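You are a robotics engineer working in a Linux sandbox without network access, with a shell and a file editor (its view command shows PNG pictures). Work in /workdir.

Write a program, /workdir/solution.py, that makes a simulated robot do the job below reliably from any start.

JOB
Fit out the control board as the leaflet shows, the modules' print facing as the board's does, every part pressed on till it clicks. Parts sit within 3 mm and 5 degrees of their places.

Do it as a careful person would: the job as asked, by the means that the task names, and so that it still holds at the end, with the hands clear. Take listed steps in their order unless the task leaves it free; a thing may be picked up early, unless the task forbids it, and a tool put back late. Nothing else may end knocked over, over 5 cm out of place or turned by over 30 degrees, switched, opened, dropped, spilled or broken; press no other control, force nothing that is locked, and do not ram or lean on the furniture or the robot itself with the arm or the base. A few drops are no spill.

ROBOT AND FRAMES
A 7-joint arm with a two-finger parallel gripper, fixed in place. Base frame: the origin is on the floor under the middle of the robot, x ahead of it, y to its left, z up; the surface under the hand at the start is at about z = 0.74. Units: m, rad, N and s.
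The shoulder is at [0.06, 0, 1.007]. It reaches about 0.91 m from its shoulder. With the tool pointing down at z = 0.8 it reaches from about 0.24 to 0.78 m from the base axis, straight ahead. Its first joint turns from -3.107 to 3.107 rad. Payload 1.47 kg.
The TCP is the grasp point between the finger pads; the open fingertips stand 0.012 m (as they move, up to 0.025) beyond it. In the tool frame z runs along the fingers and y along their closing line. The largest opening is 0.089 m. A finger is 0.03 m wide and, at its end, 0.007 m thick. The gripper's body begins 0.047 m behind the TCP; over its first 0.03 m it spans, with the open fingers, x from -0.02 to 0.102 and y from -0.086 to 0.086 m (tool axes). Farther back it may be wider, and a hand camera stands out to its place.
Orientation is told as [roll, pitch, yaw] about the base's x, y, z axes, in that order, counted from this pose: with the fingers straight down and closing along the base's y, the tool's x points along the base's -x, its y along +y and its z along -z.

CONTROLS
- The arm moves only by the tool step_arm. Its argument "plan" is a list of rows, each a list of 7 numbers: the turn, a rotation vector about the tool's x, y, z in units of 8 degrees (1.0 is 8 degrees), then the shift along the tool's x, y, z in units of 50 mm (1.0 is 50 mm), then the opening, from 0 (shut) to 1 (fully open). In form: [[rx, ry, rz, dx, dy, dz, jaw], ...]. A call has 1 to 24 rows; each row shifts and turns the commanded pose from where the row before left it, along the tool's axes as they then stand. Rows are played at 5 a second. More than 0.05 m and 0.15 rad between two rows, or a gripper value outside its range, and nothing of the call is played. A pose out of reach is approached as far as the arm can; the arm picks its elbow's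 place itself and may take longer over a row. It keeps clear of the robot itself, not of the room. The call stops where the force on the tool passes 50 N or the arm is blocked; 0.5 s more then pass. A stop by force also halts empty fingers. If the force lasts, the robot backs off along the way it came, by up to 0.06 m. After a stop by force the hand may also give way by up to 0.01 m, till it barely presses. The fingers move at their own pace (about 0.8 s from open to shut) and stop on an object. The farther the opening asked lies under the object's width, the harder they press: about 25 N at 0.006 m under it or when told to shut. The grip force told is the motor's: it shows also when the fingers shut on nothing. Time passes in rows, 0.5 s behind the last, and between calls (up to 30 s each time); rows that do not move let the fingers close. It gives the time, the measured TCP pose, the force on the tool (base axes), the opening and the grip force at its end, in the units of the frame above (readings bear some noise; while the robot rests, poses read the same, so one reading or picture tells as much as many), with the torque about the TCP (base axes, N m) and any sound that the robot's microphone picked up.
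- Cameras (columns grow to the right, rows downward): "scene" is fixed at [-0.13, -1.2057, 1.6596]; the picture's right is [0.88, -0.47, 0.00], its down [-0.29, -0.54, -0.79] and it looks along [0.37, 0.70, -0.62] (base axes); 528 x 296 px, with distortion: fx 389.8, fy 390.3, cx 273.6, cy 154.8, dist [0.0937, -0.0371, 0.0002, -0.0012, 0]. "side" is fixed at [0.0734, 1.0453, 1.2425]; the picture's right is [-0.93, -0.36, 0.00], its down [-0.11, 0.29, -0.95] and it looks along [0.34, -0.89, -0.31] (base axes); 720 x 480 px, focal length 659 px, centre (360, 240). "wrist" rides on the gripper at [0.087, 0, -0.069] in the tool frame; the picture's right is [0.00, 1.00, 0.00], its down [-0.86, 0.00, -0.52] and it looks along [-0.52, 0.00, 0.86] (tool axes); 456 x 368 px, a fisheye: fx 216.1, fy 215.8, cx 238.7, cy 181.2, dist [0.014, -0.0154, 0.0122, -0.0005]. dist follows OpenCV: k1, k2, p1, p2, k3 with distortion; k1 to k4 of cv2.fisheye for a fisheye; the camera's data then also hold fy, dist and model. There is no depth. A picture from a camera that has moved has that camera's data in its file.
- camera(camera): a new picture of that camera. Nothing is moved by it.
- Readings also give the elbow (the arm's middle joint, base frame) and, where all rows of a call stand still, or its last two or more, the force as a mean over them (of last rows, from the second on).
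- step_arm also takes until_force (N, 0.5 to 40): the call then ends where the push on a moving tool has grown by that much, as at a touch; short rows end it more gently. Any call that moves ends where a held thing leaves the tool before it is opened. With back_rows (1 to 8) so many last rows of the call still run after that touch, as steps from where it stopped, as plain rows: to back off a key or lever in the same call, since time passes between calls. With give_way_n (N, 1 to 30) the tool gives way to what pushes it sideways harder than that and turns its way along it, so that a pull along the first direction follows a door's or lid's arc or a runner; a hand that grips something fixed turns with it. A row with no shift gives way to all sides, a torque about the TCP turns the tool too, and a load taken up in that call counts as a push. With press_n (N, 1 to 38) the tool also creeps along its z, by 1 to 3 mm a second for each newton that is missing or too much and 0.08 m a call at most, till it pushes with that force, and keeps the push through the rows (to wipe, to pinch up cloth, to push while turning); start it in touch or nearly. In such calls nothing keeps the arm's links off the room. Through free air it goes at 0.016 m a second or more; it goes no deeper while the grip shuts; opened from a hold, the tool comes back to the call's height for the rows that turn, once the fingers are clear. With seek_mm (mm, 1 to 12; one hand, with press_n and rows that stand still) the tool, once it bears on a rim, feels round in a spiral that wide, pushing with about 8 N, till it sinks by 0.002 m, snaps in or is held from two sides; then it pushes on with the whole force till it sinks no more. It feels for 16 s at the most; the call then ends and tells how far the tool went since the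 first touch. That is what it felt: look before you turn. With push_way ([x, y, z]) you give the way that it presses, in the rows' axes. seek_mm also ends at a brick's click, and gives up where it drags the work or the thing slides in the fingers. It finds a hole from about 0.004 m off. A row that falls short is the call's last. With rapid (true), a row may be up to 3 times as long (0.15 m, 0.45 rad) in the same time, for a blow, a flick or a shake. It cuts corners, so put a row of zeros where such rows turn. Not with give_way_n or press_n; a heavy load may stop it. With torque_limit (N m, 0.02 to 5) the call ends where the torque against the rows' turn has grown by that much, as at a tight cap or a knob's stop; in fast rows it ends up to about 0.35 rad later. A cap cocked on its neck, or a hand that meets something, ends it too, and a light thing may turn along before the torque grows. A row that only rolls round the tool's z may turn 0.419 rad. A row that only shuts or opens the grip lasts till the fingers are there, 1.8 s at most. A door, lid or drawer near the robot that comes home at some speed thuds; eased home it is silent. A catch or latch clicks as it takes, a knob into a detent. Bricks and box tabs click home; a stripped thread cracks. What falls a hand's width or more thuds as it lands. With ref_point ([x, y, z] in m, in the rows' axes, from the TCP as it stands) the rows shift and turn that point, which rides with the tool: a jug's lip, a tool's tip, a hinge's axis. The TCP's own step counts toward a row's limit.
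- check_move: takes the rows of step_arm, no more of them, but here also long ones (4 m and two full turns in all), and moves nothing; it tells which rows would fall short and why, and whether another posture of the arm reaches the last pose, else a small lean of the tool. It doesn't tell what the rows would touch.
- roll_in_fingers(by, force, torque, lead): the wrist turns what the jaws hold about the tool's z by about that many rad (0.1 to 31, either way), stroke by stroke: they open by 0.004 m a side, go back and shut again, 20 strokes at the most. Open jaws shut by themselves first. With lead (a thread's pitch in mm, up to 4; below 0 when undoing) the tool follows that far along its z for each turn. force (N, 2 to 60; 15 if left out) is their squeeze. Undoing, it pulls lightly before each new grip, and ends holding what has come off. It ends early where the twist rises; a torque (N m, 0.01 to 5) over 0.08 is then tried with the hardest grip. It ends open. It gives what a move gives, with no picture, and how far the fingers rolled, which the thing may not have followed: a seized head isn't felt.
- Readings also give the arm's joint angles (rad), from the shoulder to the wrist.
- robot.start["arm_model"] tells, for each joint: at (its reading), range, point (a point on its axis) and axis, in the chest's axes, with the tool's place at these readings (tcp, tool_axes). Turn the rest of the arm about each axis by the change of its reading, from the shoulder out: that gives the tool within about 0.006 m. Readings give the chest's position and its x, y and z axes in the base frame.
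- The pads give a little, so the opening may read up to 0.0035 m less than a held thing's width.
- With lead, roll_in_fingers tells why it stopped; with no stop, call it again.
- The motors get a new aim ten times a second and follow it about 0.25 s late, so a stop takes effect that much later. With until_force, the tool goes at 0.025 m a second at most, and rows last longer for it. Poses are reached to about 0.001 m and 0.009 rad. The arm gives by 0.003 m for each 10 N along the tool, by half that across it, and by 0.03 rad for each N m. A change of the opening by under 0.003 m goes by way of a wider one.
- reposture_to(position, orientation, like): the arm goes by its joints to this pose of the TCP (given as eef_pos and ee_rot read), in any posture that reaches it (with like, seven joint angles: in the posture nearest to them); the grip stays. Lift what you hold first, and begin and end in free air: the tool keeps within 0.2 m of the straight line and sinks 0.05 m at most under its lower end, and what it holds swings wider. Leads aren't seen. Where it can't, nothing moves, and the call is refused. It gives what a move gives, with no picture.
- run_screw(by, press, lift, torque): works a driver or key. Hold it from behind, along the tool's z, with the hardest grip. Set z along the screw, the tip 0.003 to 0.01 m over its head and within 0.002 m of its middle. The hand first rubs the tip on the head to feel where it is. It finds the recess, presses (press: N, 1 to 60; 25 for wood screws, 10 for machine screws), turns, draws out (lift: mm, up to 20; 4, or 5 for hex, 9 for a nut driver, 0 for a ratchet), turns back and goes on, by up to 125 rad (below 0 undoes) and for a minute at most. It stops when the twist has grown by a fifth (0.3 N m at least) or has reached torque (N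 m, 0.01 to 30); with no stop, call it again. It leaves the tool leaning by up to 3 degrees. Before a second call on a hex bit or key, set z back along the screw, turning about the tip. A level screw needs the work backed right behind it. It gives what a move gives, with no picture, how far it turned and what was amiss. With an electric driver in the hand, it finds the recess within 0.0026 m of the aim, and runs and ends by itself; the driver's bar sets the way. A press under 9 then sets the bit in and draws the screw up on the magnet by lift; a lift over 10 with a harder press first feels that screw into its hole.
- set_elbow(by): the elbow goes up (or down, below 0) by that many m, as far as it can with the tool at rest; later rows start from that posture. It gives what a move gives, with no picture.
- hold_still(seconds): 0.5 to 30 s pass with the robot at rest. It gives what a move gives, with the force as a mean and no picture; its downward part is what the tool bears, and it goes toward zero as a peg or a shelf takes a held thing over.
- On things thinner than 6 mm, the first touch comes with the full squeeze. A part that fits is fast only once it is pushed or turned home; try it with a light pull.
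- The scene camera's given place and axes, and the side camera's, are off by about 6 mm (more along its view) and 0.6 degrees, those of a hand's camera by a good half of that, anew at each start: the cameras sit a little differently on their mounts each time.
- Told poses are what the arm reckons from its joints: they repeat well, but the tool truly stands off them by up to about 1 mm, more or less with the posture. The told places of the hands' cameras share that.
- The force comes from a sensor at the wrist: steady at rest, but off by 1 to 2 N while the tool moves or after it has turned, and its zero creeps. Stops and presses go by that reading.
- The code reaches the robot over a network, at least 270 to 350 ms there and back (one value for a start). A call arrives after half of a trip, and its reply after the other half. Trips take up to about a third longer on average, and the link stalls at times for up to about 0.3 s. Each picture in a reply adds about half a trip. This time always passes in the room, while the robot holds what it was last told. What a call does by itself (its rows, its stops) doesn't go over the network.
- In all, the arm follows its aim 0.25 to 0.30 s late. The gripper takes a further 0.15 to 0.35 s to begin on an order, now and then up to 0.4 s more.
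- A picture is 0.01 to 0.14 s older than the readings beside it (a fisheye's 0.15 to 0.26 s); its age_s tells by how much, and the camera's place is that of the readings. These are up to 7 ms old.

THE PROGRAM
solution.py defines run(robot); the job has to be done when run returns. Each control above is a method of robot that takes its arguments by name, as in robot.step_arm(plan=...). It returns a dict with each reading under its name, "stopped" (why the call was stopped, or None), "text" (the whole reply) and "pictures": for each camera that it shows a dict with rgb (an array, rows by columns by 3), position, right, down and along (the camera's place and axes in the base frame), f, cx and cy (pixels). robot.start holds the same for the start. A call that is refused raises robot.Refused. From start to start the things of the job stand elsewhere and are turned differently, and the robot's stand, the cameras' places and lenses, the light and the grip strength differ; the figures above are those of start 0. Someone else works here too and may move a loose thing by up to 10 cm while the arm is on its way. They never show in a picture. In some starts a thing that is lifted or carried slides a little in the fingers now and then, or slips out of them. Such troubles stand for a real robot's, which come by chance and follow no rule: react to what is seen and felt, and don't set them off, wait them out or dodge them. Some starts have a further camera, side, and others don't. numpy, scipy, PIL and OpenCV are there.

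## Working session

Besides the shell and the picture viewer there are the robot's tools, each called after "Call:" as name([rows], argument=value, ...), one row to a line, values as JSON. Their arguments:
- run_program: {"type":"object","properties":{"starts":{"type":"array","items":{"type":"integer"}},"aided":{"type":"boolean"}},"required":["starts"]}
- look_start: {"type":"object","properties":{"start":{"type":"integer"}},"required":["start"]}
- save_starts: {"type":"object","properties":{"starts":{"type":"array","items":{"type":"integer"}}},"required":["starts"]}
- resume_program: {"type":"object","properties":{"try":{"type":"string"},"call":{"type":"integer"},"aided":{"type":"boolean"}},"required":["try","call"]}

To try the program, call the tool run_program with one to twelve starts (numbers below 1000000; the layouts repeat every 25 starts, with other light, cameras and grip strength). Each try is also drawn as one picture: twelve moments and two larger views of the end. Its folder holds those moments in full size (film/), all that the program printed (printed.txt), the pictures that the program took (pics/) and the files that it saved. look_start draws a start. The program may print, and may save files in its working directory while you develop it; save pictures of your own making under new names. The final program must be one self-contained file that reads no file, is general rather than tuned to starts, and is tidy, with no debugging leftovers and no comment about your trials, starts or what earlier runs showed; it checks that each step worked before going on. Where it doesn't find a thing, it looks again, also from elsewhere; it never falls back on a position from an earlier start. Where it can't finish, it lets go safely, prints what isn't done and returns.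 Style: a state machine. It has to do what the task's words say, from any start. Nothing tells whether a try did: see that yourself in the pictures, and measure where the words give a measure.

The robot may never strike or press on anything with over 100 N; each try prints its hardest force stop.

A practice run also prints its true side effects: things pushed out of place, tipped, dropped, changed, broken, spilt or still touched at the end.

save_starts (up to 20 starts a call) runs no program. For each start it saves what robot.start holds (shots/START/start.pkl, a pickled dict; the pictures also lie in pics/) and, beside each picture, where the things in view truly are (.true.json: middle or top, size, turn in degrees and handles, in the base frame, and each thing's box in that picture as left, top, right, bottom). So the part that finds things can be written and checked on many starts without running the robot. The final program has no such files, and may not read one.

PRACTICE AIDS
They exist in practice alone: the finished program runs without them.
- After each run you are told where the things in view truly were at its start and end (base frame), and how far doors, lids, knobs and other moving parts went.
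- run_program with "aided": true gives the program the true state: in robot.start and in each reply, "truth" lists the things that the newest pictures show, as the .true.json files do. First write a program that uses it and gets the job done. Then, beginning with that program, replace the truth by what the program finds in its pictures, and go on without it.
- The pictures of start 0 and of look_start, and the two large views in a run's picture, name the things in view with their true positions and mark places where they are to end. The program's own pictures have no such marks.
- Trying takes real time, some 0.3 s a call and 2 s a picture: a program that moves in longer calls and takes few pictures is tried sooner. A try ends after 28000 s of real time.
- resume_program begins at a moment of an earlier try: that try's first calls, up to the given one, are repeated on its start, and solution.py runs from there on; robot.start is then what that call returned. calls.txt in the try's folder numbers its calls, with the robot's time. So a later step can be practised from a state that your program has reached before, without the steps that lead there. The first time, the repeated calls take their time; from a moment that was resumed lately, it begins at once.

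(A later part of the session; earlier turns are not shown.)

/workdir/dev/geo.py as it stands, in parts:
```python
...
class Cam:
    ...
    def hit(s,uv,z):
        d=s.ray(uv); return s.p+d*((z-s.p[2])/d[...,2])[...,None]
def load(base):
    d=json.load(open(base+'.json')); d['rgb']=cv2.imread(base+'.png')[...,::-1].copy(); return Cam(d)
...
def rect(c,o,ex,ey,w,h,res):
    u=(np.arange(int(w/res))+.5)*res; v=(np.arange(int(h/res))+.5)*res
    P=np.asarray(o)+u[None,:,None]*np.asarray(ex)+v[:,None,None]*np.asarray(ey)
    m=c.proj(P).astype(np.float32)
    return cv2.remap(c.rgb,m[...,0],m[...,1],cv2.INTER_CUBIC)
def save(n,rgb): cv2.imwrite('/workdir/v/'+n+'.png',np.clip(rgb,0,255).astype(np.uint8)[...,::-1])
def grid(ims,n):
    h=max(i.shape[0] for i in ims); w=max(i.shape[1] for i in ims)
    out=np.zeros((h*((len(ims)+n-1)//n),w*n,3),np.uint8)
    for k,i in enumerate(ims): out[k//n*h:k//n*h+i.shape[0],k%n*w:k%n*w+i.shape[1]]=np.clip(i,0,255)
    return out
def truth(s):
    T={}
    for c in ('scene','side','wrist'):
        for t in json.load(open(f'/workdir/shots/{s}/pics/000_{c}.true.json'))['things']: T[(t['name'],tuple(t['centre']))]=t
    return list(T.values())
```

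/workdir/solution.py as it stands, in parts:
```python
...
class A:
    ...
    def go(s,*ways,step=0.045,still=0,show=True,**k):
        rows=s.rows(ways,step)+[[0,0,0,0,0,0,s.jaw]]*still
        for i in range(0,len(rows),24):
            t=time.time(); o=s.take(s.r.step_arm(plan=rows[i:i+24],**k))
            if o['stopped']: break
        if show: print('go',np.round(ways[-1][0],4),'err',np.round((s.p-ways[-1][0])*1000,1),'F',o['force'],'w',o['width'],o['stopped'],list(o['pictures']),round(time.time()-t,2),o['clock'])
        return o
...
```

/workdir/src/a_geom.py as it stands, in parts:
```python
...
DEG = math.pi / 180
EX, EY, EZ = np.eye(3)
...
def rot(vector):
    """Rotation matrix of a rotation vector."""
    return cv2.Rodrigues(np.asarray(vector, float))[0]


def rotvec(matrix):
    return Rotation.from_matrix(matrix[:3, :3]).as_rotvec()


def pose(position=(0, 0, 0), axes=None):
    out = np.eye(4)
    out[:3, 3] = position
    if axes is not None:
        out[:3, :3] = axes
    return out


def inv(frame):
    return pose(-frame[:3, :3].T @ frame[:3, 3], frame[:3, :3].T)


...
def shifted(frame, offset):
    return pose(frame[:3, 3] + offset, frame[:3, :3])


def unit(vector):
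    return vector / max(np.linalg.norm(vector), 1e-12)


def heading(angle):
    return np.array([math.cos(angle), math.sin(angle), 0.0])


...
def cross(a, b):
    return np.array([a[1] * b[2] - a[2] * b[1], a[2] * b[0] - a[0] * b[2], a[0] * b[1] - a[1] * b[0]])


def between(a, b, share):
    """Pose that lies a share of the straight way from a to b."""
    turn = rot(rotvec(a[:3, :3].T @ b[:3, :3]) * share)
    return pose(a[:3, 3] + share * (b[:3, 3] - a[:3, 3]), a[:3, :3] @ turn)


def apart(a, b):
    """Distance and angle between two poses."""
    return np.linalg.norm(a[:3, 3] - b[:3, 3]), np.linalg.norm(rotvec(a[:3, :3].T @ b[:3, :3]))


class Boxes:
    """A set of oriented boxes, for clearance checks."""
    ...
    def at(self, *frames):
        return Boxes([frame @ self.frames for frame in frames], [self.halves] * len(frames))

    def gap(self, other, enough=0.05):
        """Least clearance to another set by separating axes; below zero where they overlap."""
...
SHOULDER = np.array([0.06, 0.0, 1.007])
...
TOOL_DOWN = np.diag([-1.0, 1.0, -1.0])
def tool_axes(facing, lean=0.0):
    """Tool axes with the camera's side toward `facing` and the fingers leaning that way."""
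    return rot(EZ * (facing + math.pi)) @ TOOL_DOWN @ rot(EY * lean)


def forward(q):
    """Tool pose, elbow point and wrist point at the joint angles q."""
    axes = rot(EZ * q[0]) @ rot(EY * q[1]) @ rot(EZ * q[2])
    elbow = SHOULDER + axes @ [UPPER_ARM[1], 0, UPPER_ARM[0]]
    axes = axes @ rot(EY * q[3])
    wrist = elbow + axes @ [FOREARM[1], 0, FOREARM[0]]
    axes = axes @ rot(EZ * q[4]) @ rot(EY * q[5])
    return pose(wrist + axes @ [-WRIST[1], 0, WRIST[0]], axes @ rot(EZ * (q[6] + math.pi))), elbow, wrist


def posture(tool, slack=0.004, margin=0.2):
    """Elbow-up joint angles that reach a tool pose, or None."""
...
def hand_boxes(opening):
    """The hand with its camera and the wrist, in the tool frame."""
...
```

View /workdir/v/a.png

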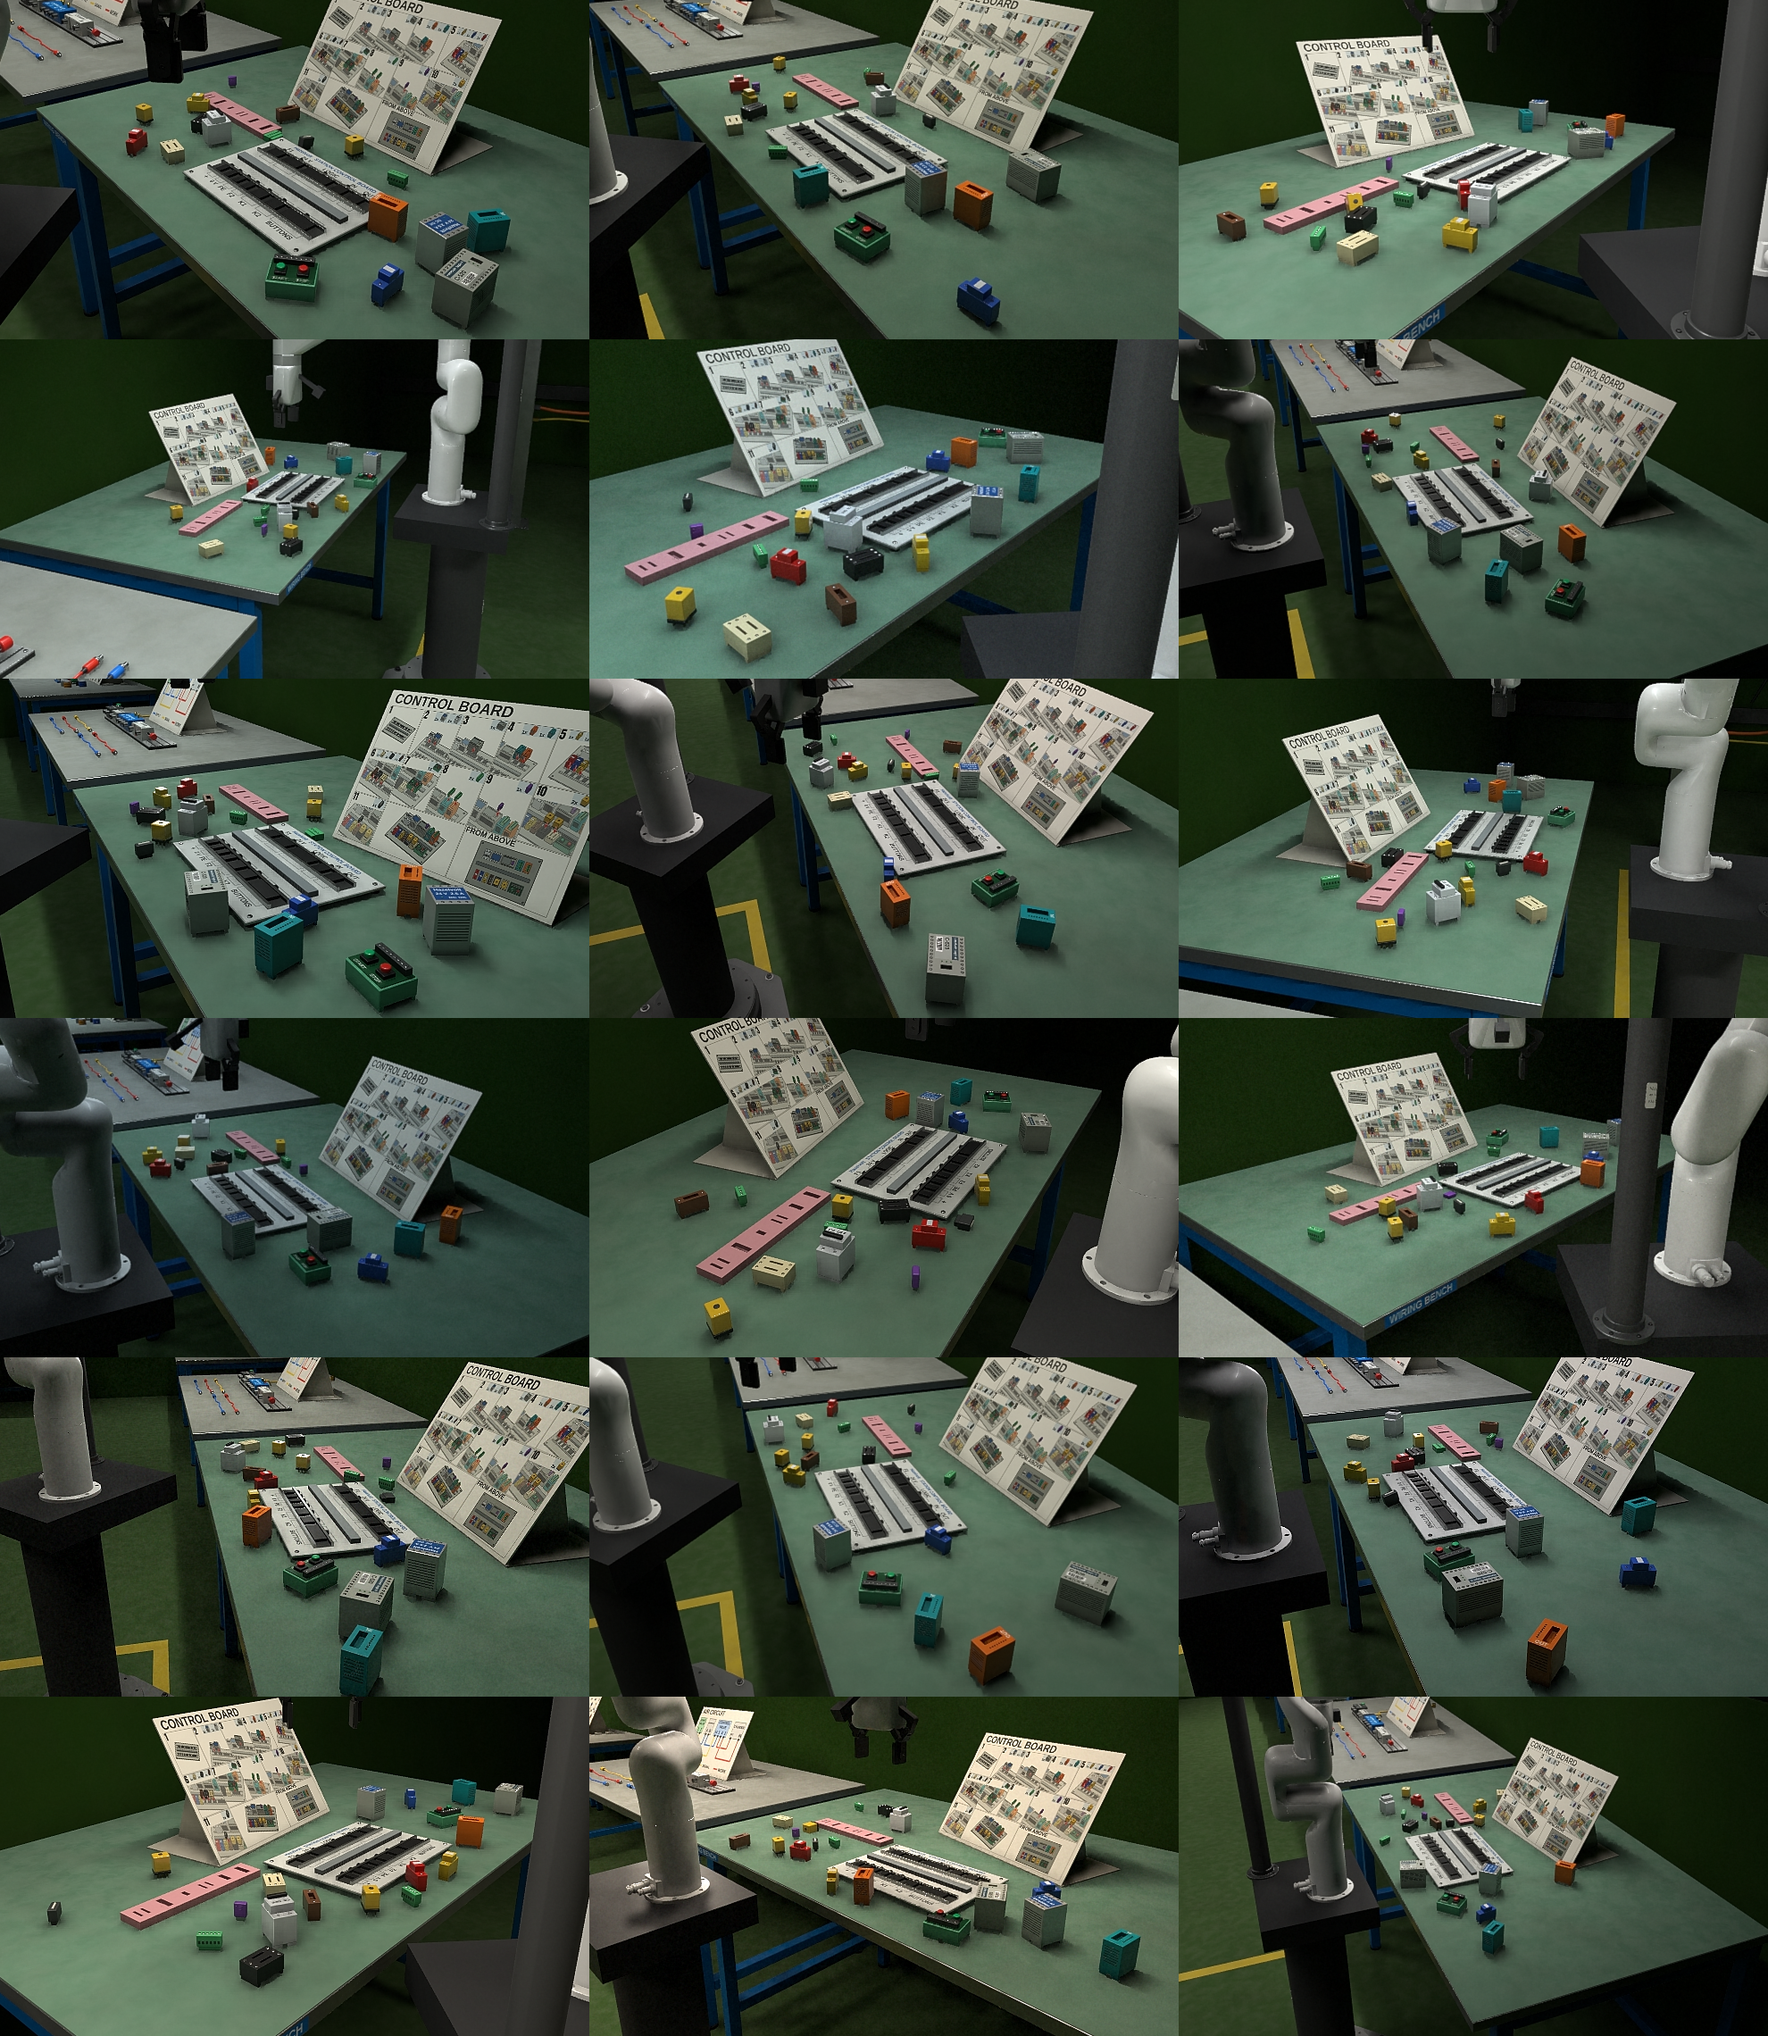

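View /workdir/v/b.png

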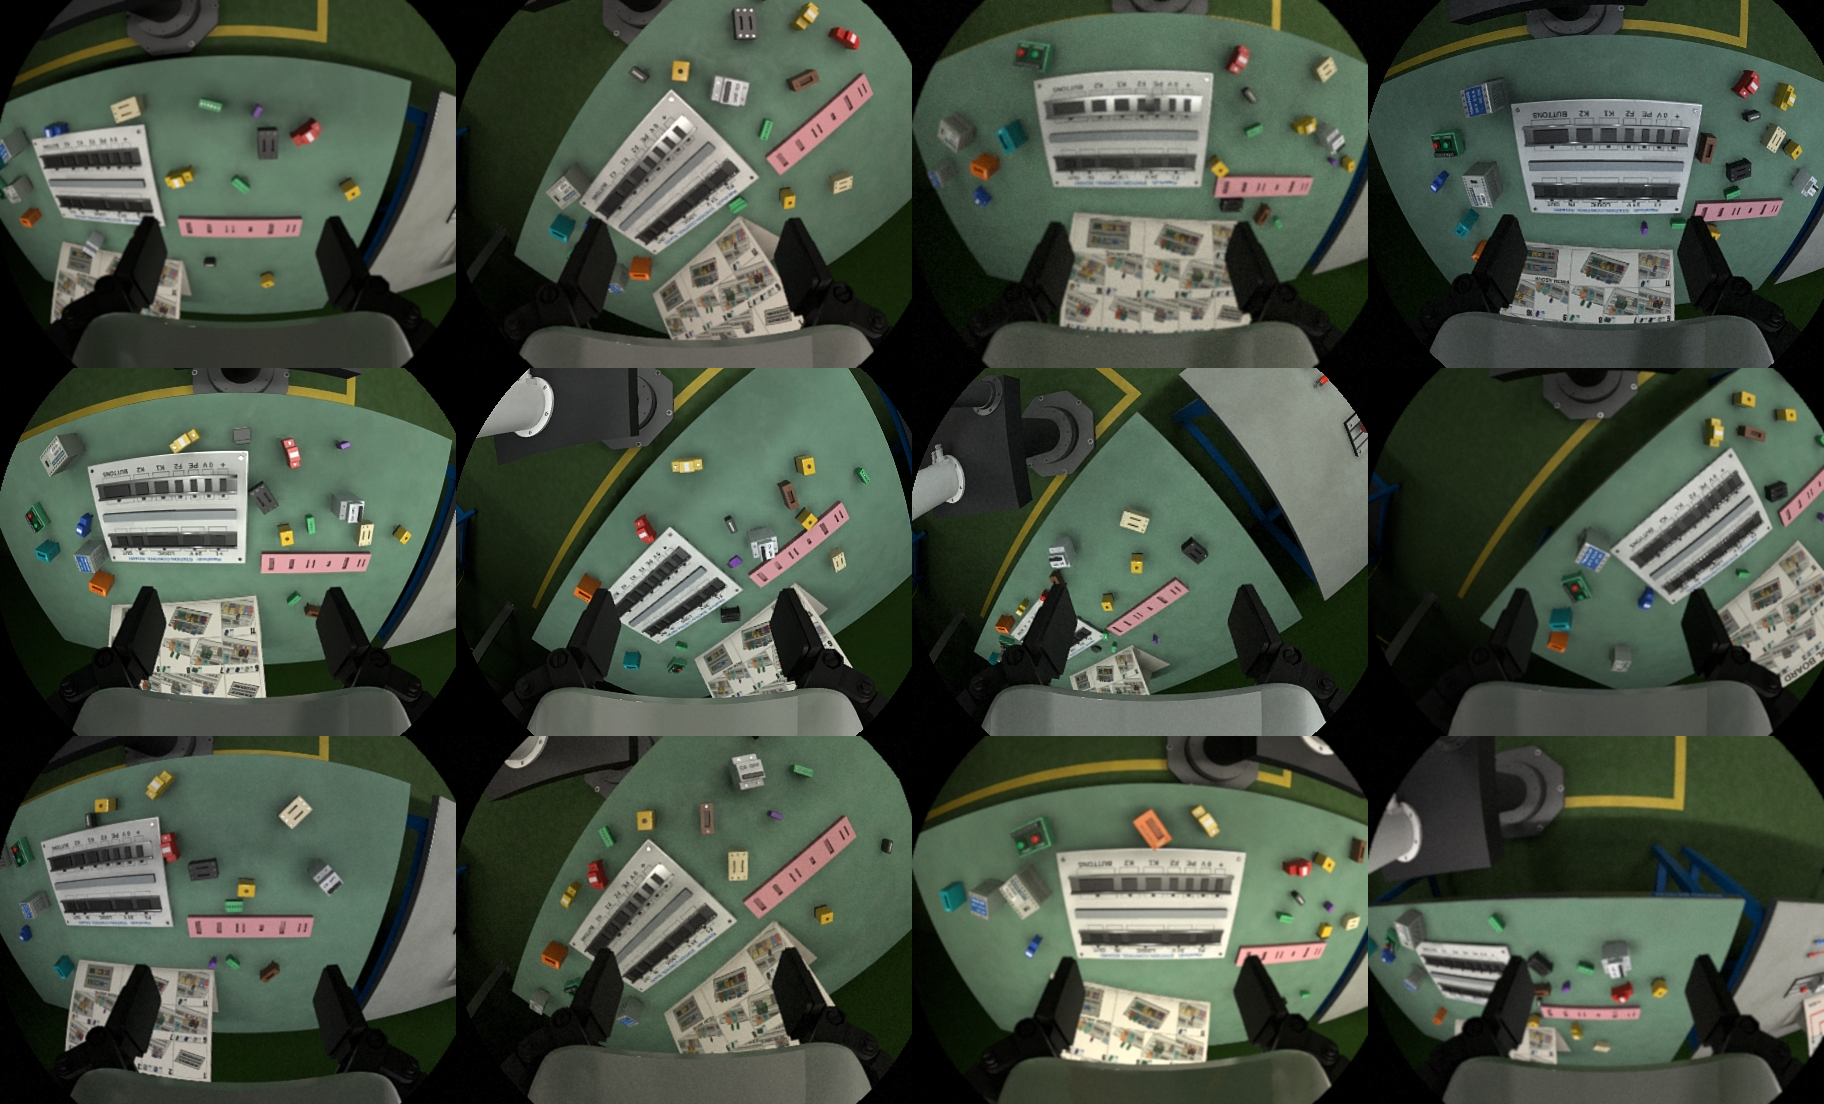

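```bash
cd /workdir/dev; python3 -c "
from geo import *
W=load('../shots/17/pics/000_wrist')
for t in truth(17): print(t['name'],t['centre'],t['yaw'])
for uv,z in (([241,67],.75),([287,168],.77),([403,166],.77),([110,238],.74),([256,228],.74),([88,98],.75),([247,83],.75),([247,194],.75),([110,192],.75),([262,186],.75),([370,203],.75)): print(uv,W.hit(uv,z))
"
cd ..; cat > dev/exarm.py <<'EOF'
import time, pickle
CAM=pose([0.087,0,-0.069],np.array([[0,1,0],[-0.8556,0,-0.5175],[-0.5175,0,0.8556]]).T)
class A:
    def __init__(s,robot):
        s.r=robot; s.take(robot.start); s.jaw=min(1,robot.start['width']/0.0888); s.log=[]
    def take(s,o):
        s.o=o; s.T=pose(o['eef_pos'],Rotation.from_euler('xyz',o['ee_rot']).as_matrix()@TOOL_DOWN); s.q=np.array(o['joint angles']); return o
    def rows(s,ways,step=0.045):
        T=s.T; rows=[]
        for G in ways:
            d,w=apart(T,G); n=max(1,int(np.ceil(max(d/step,w/0.135)))); T0=T
            for i in range(n):
                N=between(T0,G,(i+1)/n); D=inv(T)@N; T=N
                rows.append([*(rotvec(D)/(8*DEG)),*(D[:3,3]/0.05),s.jaw])
        return [[float(x) for x in r] for r in rows]
    def show(s,n,G,t):
        o=s.o; print(n,np.round(G[:3,3],4),'err',np.round((s.T-G)[:3,3]*1000,1),np.round(rotvec(inv(G)@s.T)/DEG,1),'F',o['force'],'w',o['width'],o['stopped'],round(time.time()-t,2),o['clock'],np.round(s.q,2),{k:v for k,v in o.items() if k not in s.r.start and k not in('truth',)})
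    def go(s,*ways,step=0.045,still=0,show=True,**k):
        rows=s.rows(ways,step)+[[0,0,0,0,0,0,s.jaw]]*still
        for i in range(0,len(rows),24):
            t=time.time(); o=s.take(s.r.step_arm(plan=rows[i:i+24],**k))
            if o['stopped']: break
        if show: s.show('go',ways[-1] if ways else s.T,t)
        return o
    def rep(s,G):
        q=posture(G); t=time.time()
        try: s.take(s.r.reposture_to(position=G[:3,3].tolist(),orientation=Rotation.from_matrix(G[:3,:3]@TOOL_DOWN).as_euler('xyz').tolist(),like=q.tolist()))
        except s.r.Refused as e: print('REFUSED',e,np.round(q,2)); return False
        s.show('rep',G,t); print('    dq',np.round(s.q-q,2)); return True
    def pic(s,tag,cam='wrist'):
        o=s.r.camera(camera=cam); s.log.append(dict(tag=tag,pic=o['pictures'][cam],T=s.T,q=s.q,width=s.o['width'],truth=o.get('truth'))); return o
    def dump(s): pickle.dump(s.log,open('log.pkl','wb'))
EOF
cat src/a_geom.py dev/exarm.py > solution.py; cat >> solution.py <<'EOF'
def run(robot):
    a=A(robot)
    th=list(robot.start['truth'])
    th.append(dict(name='fuse',centre=[0.3,0,.746],size=[.035,.035,.012],yaw=0))
    obs=Boxes([pose(t['centre'],rot(EZ*t['yaw']*DEG)) for t in th],[np.array(t['size'])/2 for t in th])
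    obs+=Boxes([pose([.5,0,.665]),pose([.5,.1,.76]),pose([.56,.43,.76]),pose([.68,-.2,.74],rot(EY*28*DEG))@pose([.1,0,.16])],[[1,1,.1],[.03,.03,.022],[.04,.04,.022],[.1,.26,.17]])
    def above(G):
        for back in np.arange(0,.3,.02):
            H=shifted(G,EZ*max(0,0.90-G[2,3])-back*unit((G[:3,3]-SHOULDER)*[1,1,0]))
            if posture(H) is not None and hand_boxes(.089).at(H).gap(obs)>.02: return H
    def visit(G,tag):
        if posture(G,0.01,0.3) is None: return False
        H=above(G)
        if H is None or hand_boxes(.089).at(*[between(G,H,u) for u in np.linspace(0,1,8)]).gap(obs)<.008: return False
        qa=posture(H)
        if hand_boxes(.089).at(*[forward(a.q+(qa-a.q)*u)[0] for u in np.linspace(0,1,30)]).gap(obs)<.015:
            a.rep(pose([.45,0,1.0],tool_axes(0)))
        if not a.rep(H): return False
        a.go(G,still=1); a.pic(tag); a.go(H,show=False); return True
    try:
        a.rep(pose([.45,0,1.0],tool_axes(0)))
        for f in (0,90,-90,140):
            for c in ([.45,-.08],[.45,-.2]):
                visit(pose([*c,.87],tool_axes(f*DEG,20*DEG)),('board',f))
        for f in (90,-90,0):
            for c in ([.40,-.08],[.50,-.2]):
                visit(pose([*c,.795],tool_axes(f*DEG,0)),('boardclose',f))
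        for i,t in enumerate(th):
            c=np.array(t['centre']); h=t['size'][2]
            if i in (13,): continue
            for k in range(4):
                f=(t['yaw']+90*k)*DEG; done=False
                for el,d in ((25,.10),(35,.10),(45,.11),(45,.13),(50,.16)):
                    for off in (20,10,0):
                        R=tool_axes(f,(el-off-59)*DEG); p=c+(d+h/3-.01)*(heading(f)*math.cos(el*DEG)+EZ*math.sin(el*DEG))
                        done=done or visit(pose(p-R@CAM[:3,3],R),(i,k))
            done=False
            for d in (.09,.11,.14):
                for k in range(4):
                    R=tool_axes((t['yaw']+90*k)*DEG,5*DEG)
                    done=done or visit(pose(c+EZ*(h/2+d)-R@CAM[:3,3],R),(i,4))
    finally: a.dump()
EOF
```

```text
circuit breaker [0.423, 0.2, 0.775] -174.0
power supply [0.532, -0.345, 0.776] -3.0
logic controller [0.296, -0.355, 0.771] -65.0
input module [0.525, -0.515, 0.769] 167.0
output module [0.62, -0.353, 0.769] 157.0
terminal block [0.334, 0.081, 0.762] 109.0
terminal block [0.464, -0.35, 0.762] 61.0
terminal block [0.314, -0.094, 0.762] -150.0
fuse base [0.717, 0.194, 0.756] 158.0
relay base [0.418, 0.039, 0.754] 126.0
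relay base [0.484, 0.264, 0.754] 99.0
button board [0.434, -0.523, 0.76] -158.0
terminal plug [0.668, 0.13, 0.752] -126.0
terminal plug [0.469, 0.134, 0.752] 106.0
memory module [0.31, 0.176, 0.755] -153.0
relay [0.488, 0.084, 0.76] 103.0
[241, 67] [3.05420551e-01 6.37833568e-04 7.50000000e-01]
[287, 168] [0.48597749 0.08806921 0.77      ]
[403, 166] [0.47488965 0.37108999 0.77      ]
[110, 238] [ 0.73184803 -0.38851906  0.74      ]
[256, 228] [0.66792535 0.03896765 0.74      ]
[88, 98] [ 0.33217234 -0.30473664  0.75      ]
[247, 83] [0.33320502 0.01080674 0.75      ]
[247, 194] [0.55899407 0.01415022 0.75      ]
[110, 192] [ 0.5572819  -0.31154289  0.75      ]
[262, 186] [0.53894242 0.04492342 0.75      ]
[370, 203] [0.59142971 0.32550063 0.75      ]
```

```bash
cd /workdir; sed -i 's/pose(\[.5,.1,.76\]),pose(\[.56,.43,.76\]),pose(\[.68,-.2,.74\],rot(EY\*28\*DEG))/pose([.475,.371,.76]),pose([.475,.371,.76]),pose([.69,-.175,.74],rot(EZ*8.5*DEG)@rot(EY*28*DEG))/; s/centre=\[0.3,0,.746\]/centre=[0.305,0,.746]/' solution.py; grep -n "obs+=" solution.py; cp solution.py dev/ex_close.py
```

```text
231:    obs+=Boxes([pose([.5,0,.665]),pose([.475,.371,.76]),pose([.475,.371,.76]),pose([.69,-.175,.74],rot(EZ*8.5*DEG)@rot(EY*28*DEG))@pose([.1,0,.16])],[[1,1,.1],[.03,.03,.022],[.04,.04,.022],[.1,.26,.17]])
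```

Call:
run_program(starts=[17], aided=true)

```text
start 17: the program ran to its end; ended at 516 s after 310 calls; force stops 0; side effects: none; picture: runs/005_start17/film.png
truly, at the start (base frame, m): circuit breaker middle [0.423, 0.2, 0.775], turned -174.0 degrees; power supply middle [0.532, -0.345, 0.776], turned -3.0 degrees; logic controller middle [0.296, -0.355, 0.771], turned -65.0 degrees; input module middle [0.525, -0.515, 0.769], turned 167.0 degrees; output module middle [0.62, -0.353, 0.769], turned 157.0 degrees; terminal block middle [0.334, 0.081, 0.762], turned 109.0 degrees; terminal block middle [0.464, -0.35, 0.762], turned 61.0 degrees; terminal block middle [0.314, -0.094, 0.762], turned -150.0 degrees; fuse base middle [0.717, 0.194, 0.756], turned 158.0 degrees; relay base middle [0.418, 0.039, 0.754], turned 126.0 degrees; relay base middle [0.484, 0.264, 0.754], turned 99.0 degrees; button board middle [0.434, -0.523, 0.76], turned -158.0 degrees; terminal plug middle [0.668, 0.13, 0.752], turned -126.0 degrees; terminal plug middle [0.469, 0.134, 0.752], turned 106.0 degrees; memory module middle [0.31, 0.176, 0.755], turned -153.0 degrees; relay middle [0.488, 0.084, 0.76], turned 103.0 degrees
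truly, at the end (base frame, m): circuit breaker middle [0.423, 0.2, 0.775], turned -174.0 degrees; power supply middle [0.532, -0.345, 0.776], turned -3.0 degrees; logic controller middle [0.296, -0.355, 0.771], turned -65.0 degrees; input module middle [0.525, -0.515, 0.769], turned 167.0 degrees; output module middle [0.62, -0.353, 0.769], turned 157.0 degrees; terminal block middle [0.334, 0.081, 0.762], turned 109.0 degrees; terminal block middle [0.464, -0.35, 0.762], turned 61.0 degrees; terminal block middle [0.314, -0.094, 0.762], turned -150.0 degrees; fuse base middle [0.717, 0.194, 0.756], turned 158.0 degrees; relay base middle [0.418, 0.039, 0.754], turned 126.0 degrees; relay base middle [0.484, 0.264, 0.754], turned 99.0 degrees; button board middle [0.434, -0.523, 0.76], turned -158.0 degrees; terminal plug middle [0.668, 0.13, 0.752], turned -126.0 degrees; terminal plug middle [0.469, 0.134, 0.752], turned 106.0 degrees; memory module middle [0.31, 0.176, 0.755], turned -153.0 degrees; relay middle [0.488, 0.084, 0.76], turned 103.0 degrees
-0.1  0.4 -0.2] [-0.1  0.1  0.2] F [0.1, -0.5, -0.5] w 0.0888 None 3.99 479.0 [ 0.84 -0.37  0.06  2.6  -0.07  0.95  2.05] {}
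    dq [-0.06  0.    0.06 -0.    0.03 -0.   -0.02]
go [0.2734 0.2479 0.8042] err [ 0.4 -0.2  0.3] [-0.1  0.2  0. ] F [0.4, -0.3, -0.4] w 0.0888 None 1.46 480.7 [ 0.8  -0.13  0.09  2.71 -0.12  0.6   2.1 ] {"joints allow a turn about the tool's z of": [1.047, -5.236]}
rep [0.4941 0.0575 0.9   ] err [-0.1 -0.   0.8] [ 0.1 -0.1 -0.2] F [-0.1, 0.3, -0.6] w 0.0888 None 3.72 487.4 [ 0.43  0.01 -0.12  2.26 -0.51  0.98 -1.18] {}
    dq [ 0.12 -0.   -0.12 -0.    0.    0.   -0.01]
go [0.4941 0.0575 0.8127] err [-0.   0.6 -0.8] [-0.1  0.1  0.2] F [0.4, -0.4, -0.6] w 0.0888 None 1.0 488.8 [ 0.41  0.19 -0.13  2.33 -0.6   0.74 -1.04] {"joints allow a turn about the tool's z of": [4.189, -2.094]}
rep [0.4851 0.0967 0.9   ] err [ 0.3  0.2 -0.3] [0.1 0.1 0.2] F [0.5, -0.3, -0.5] w 0.0888 None 4.35 493.9 [-0.16  0.25 -0.02  2.11  0.86  1.38  0.72] {}
    dq [ 0.02 -0.   -0.02  0.    0.01  0.    0.  ]
go [0.4851 0.0967 0.8336] err [-0.8 -0.3  0.1] [-0.1 -0.1 -0. ] F [0.2, -0.4, -0.5] w 0.0888 None 1.9 495.3 [-0.16  0.39 -0.01  2.12  0.9   1.29  0.61] {"joints allow a turn about the tool's z of": [2.443, -3.665]}
rep [0.4753 0.0811 0.9   ] err [ 0.4 -0.1  0.1] [-0.2  0.   0.2] F [0.7, -0.5, -0.3] w 0.0888 None 1.3 499.3 [ 0.2   0.74  0.01  1.28 -0.03  2.06 -0.01] {}
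    dq [-0.01  0.    0.01 -0.   -0.01  0.    0.01]
go [0.4753 0.0811 0.8336] err [-0.6 -0.1  0.1] [ 0.1 -0.2 -0.1] F [0.6, 0.0, -0.3] w 0.0888 None 0.96 500.8 [ 0.19  0.83  0.01  1.34 -0.02  1.92 -0.02] {"joints allow a turn about the tool's z of": [3.84, -3.84]}
rep [0.5061 0.0054 0.9   ] err [ 0.2 -0.   0. ] [-0.  -0.1  0.1] F [0.3, 0.0, -0.4] w 0.0888 None 2.73 505.8 [-0.04  0.02  0.02  2.22  0.1   0.93 -1.88] {}
    dq [-0.02  0.    0.02  0.   -0.   -0.    0.  ]
go [0.5061 0.0054 0.7942] err [-0.4  0.4 -0.2] [ 0.1 -0.1  0.1] F [0.2, 0.0, -0.5] w 0.0888 None 1.37 507.6 [-0.04  0.23  0.03  2.31  0.13  0.63 -1.92] {"joints allow a turn about the tool's z of": [5.585, -1.222]}
rep [0.2678 0.     0.9   ] err [-0.6 -0.3  0.2] [-0.2  0.2 -0.2] F [0.3, 0.1, -0.5] w 0.0888 None 2.16 512.8 [-0.05 -0.29  0.05  2.54  0.01  1.48 -0.01] {}
    dq [-0.05 -0.01  0.05  0.    0.01 -0.   -0.01]
go [0.2678 0.     0.811 ] err [-0.1  0.3  0.4] [ 0.2 -0.3  0.3] F [0.4, -0.4, -0.6] w 0.0888 None 1.33 514.3 [-0.05 -0.07  0.05  2.63  0.    1.18  0.  ] {"joints allow a turn about the tool's z of": [2.967, -2.967]}
```

```bash
cd /workdir/dev; ls ../runs/005_start17; grep -c REFUSED ../runs/005_start17/printed.txt; grep REFUSED ../runs/005_start17/printed.txt | head -5; grep dq ../runs/005_start17/printed.txt | awk '{print}' | sort | uniq | head -8; cat > t_close.py <<'EOF'
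exec(open('/workdir/src/a_geom.py').read())
from geo import *
L=pickle.load(open('../runs/005_start17/log.pkl','rb'))
th=truth(17)+[dict(name='fuse',centre=[0.305,0,.746],size=[.035,.035,.012],yaw=0)]
def crop(c,t,n=380):
    ce=np.array(t['centre']); d=unit(ce-c.p); 
    ex=unit(np.cross(d,EZ)) if d[2]>-.97 else heading(t['yaw']*DEG); ey=np.cross(d,ex)
    w=np.linalg.norm(t['size'])*1.2
    im=rect(c,ce-ex*w/2-ey*w/2,ex,ey,w,w,w/n)
    return 255*(im/255)**.7
for name,idx in (('a',range(0,5)),('b',range(5,11)),('c',(11,12,14,15,16))):
    ims=[]
    for i in idx:
        for k in range(5):
            e=[e for e in L if e['tag']==(i,k)]
            ims.append(crop(Cam(e[0]['pic']),th[i],340) if e else np.zeros((10,10,3)))
    save(name,grid(ims,5))
EOF
python3 t_close.py
```

```text
calls.txt
film
film.png
log.pkl
pics
printed.txt
solution.py
0
    dq [ 0.    0.    0.   -0.01  0.    0.   -0.  ]
    dq [ 0.    0.   -0.    0.    0.   -0.    0.01]
    dq [ 0.    0.   -0.01 -0.    0.   -0.   -0.01]
    dq [ 0.  0.  0.  0. -0. -0.  0.]
    dq [ 0. -0. -0.  0.  0.  0.  0.]
    dq [ 0.01  0.   -0.01 -0.    0.    0.    0.  ]
    dq [ 0.01  0.   -0.01 -0.    0.    0.   -0.01]
    dq [ 0.01  0.   -0.01 -0.    0.01  0.   -0.  ]
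```

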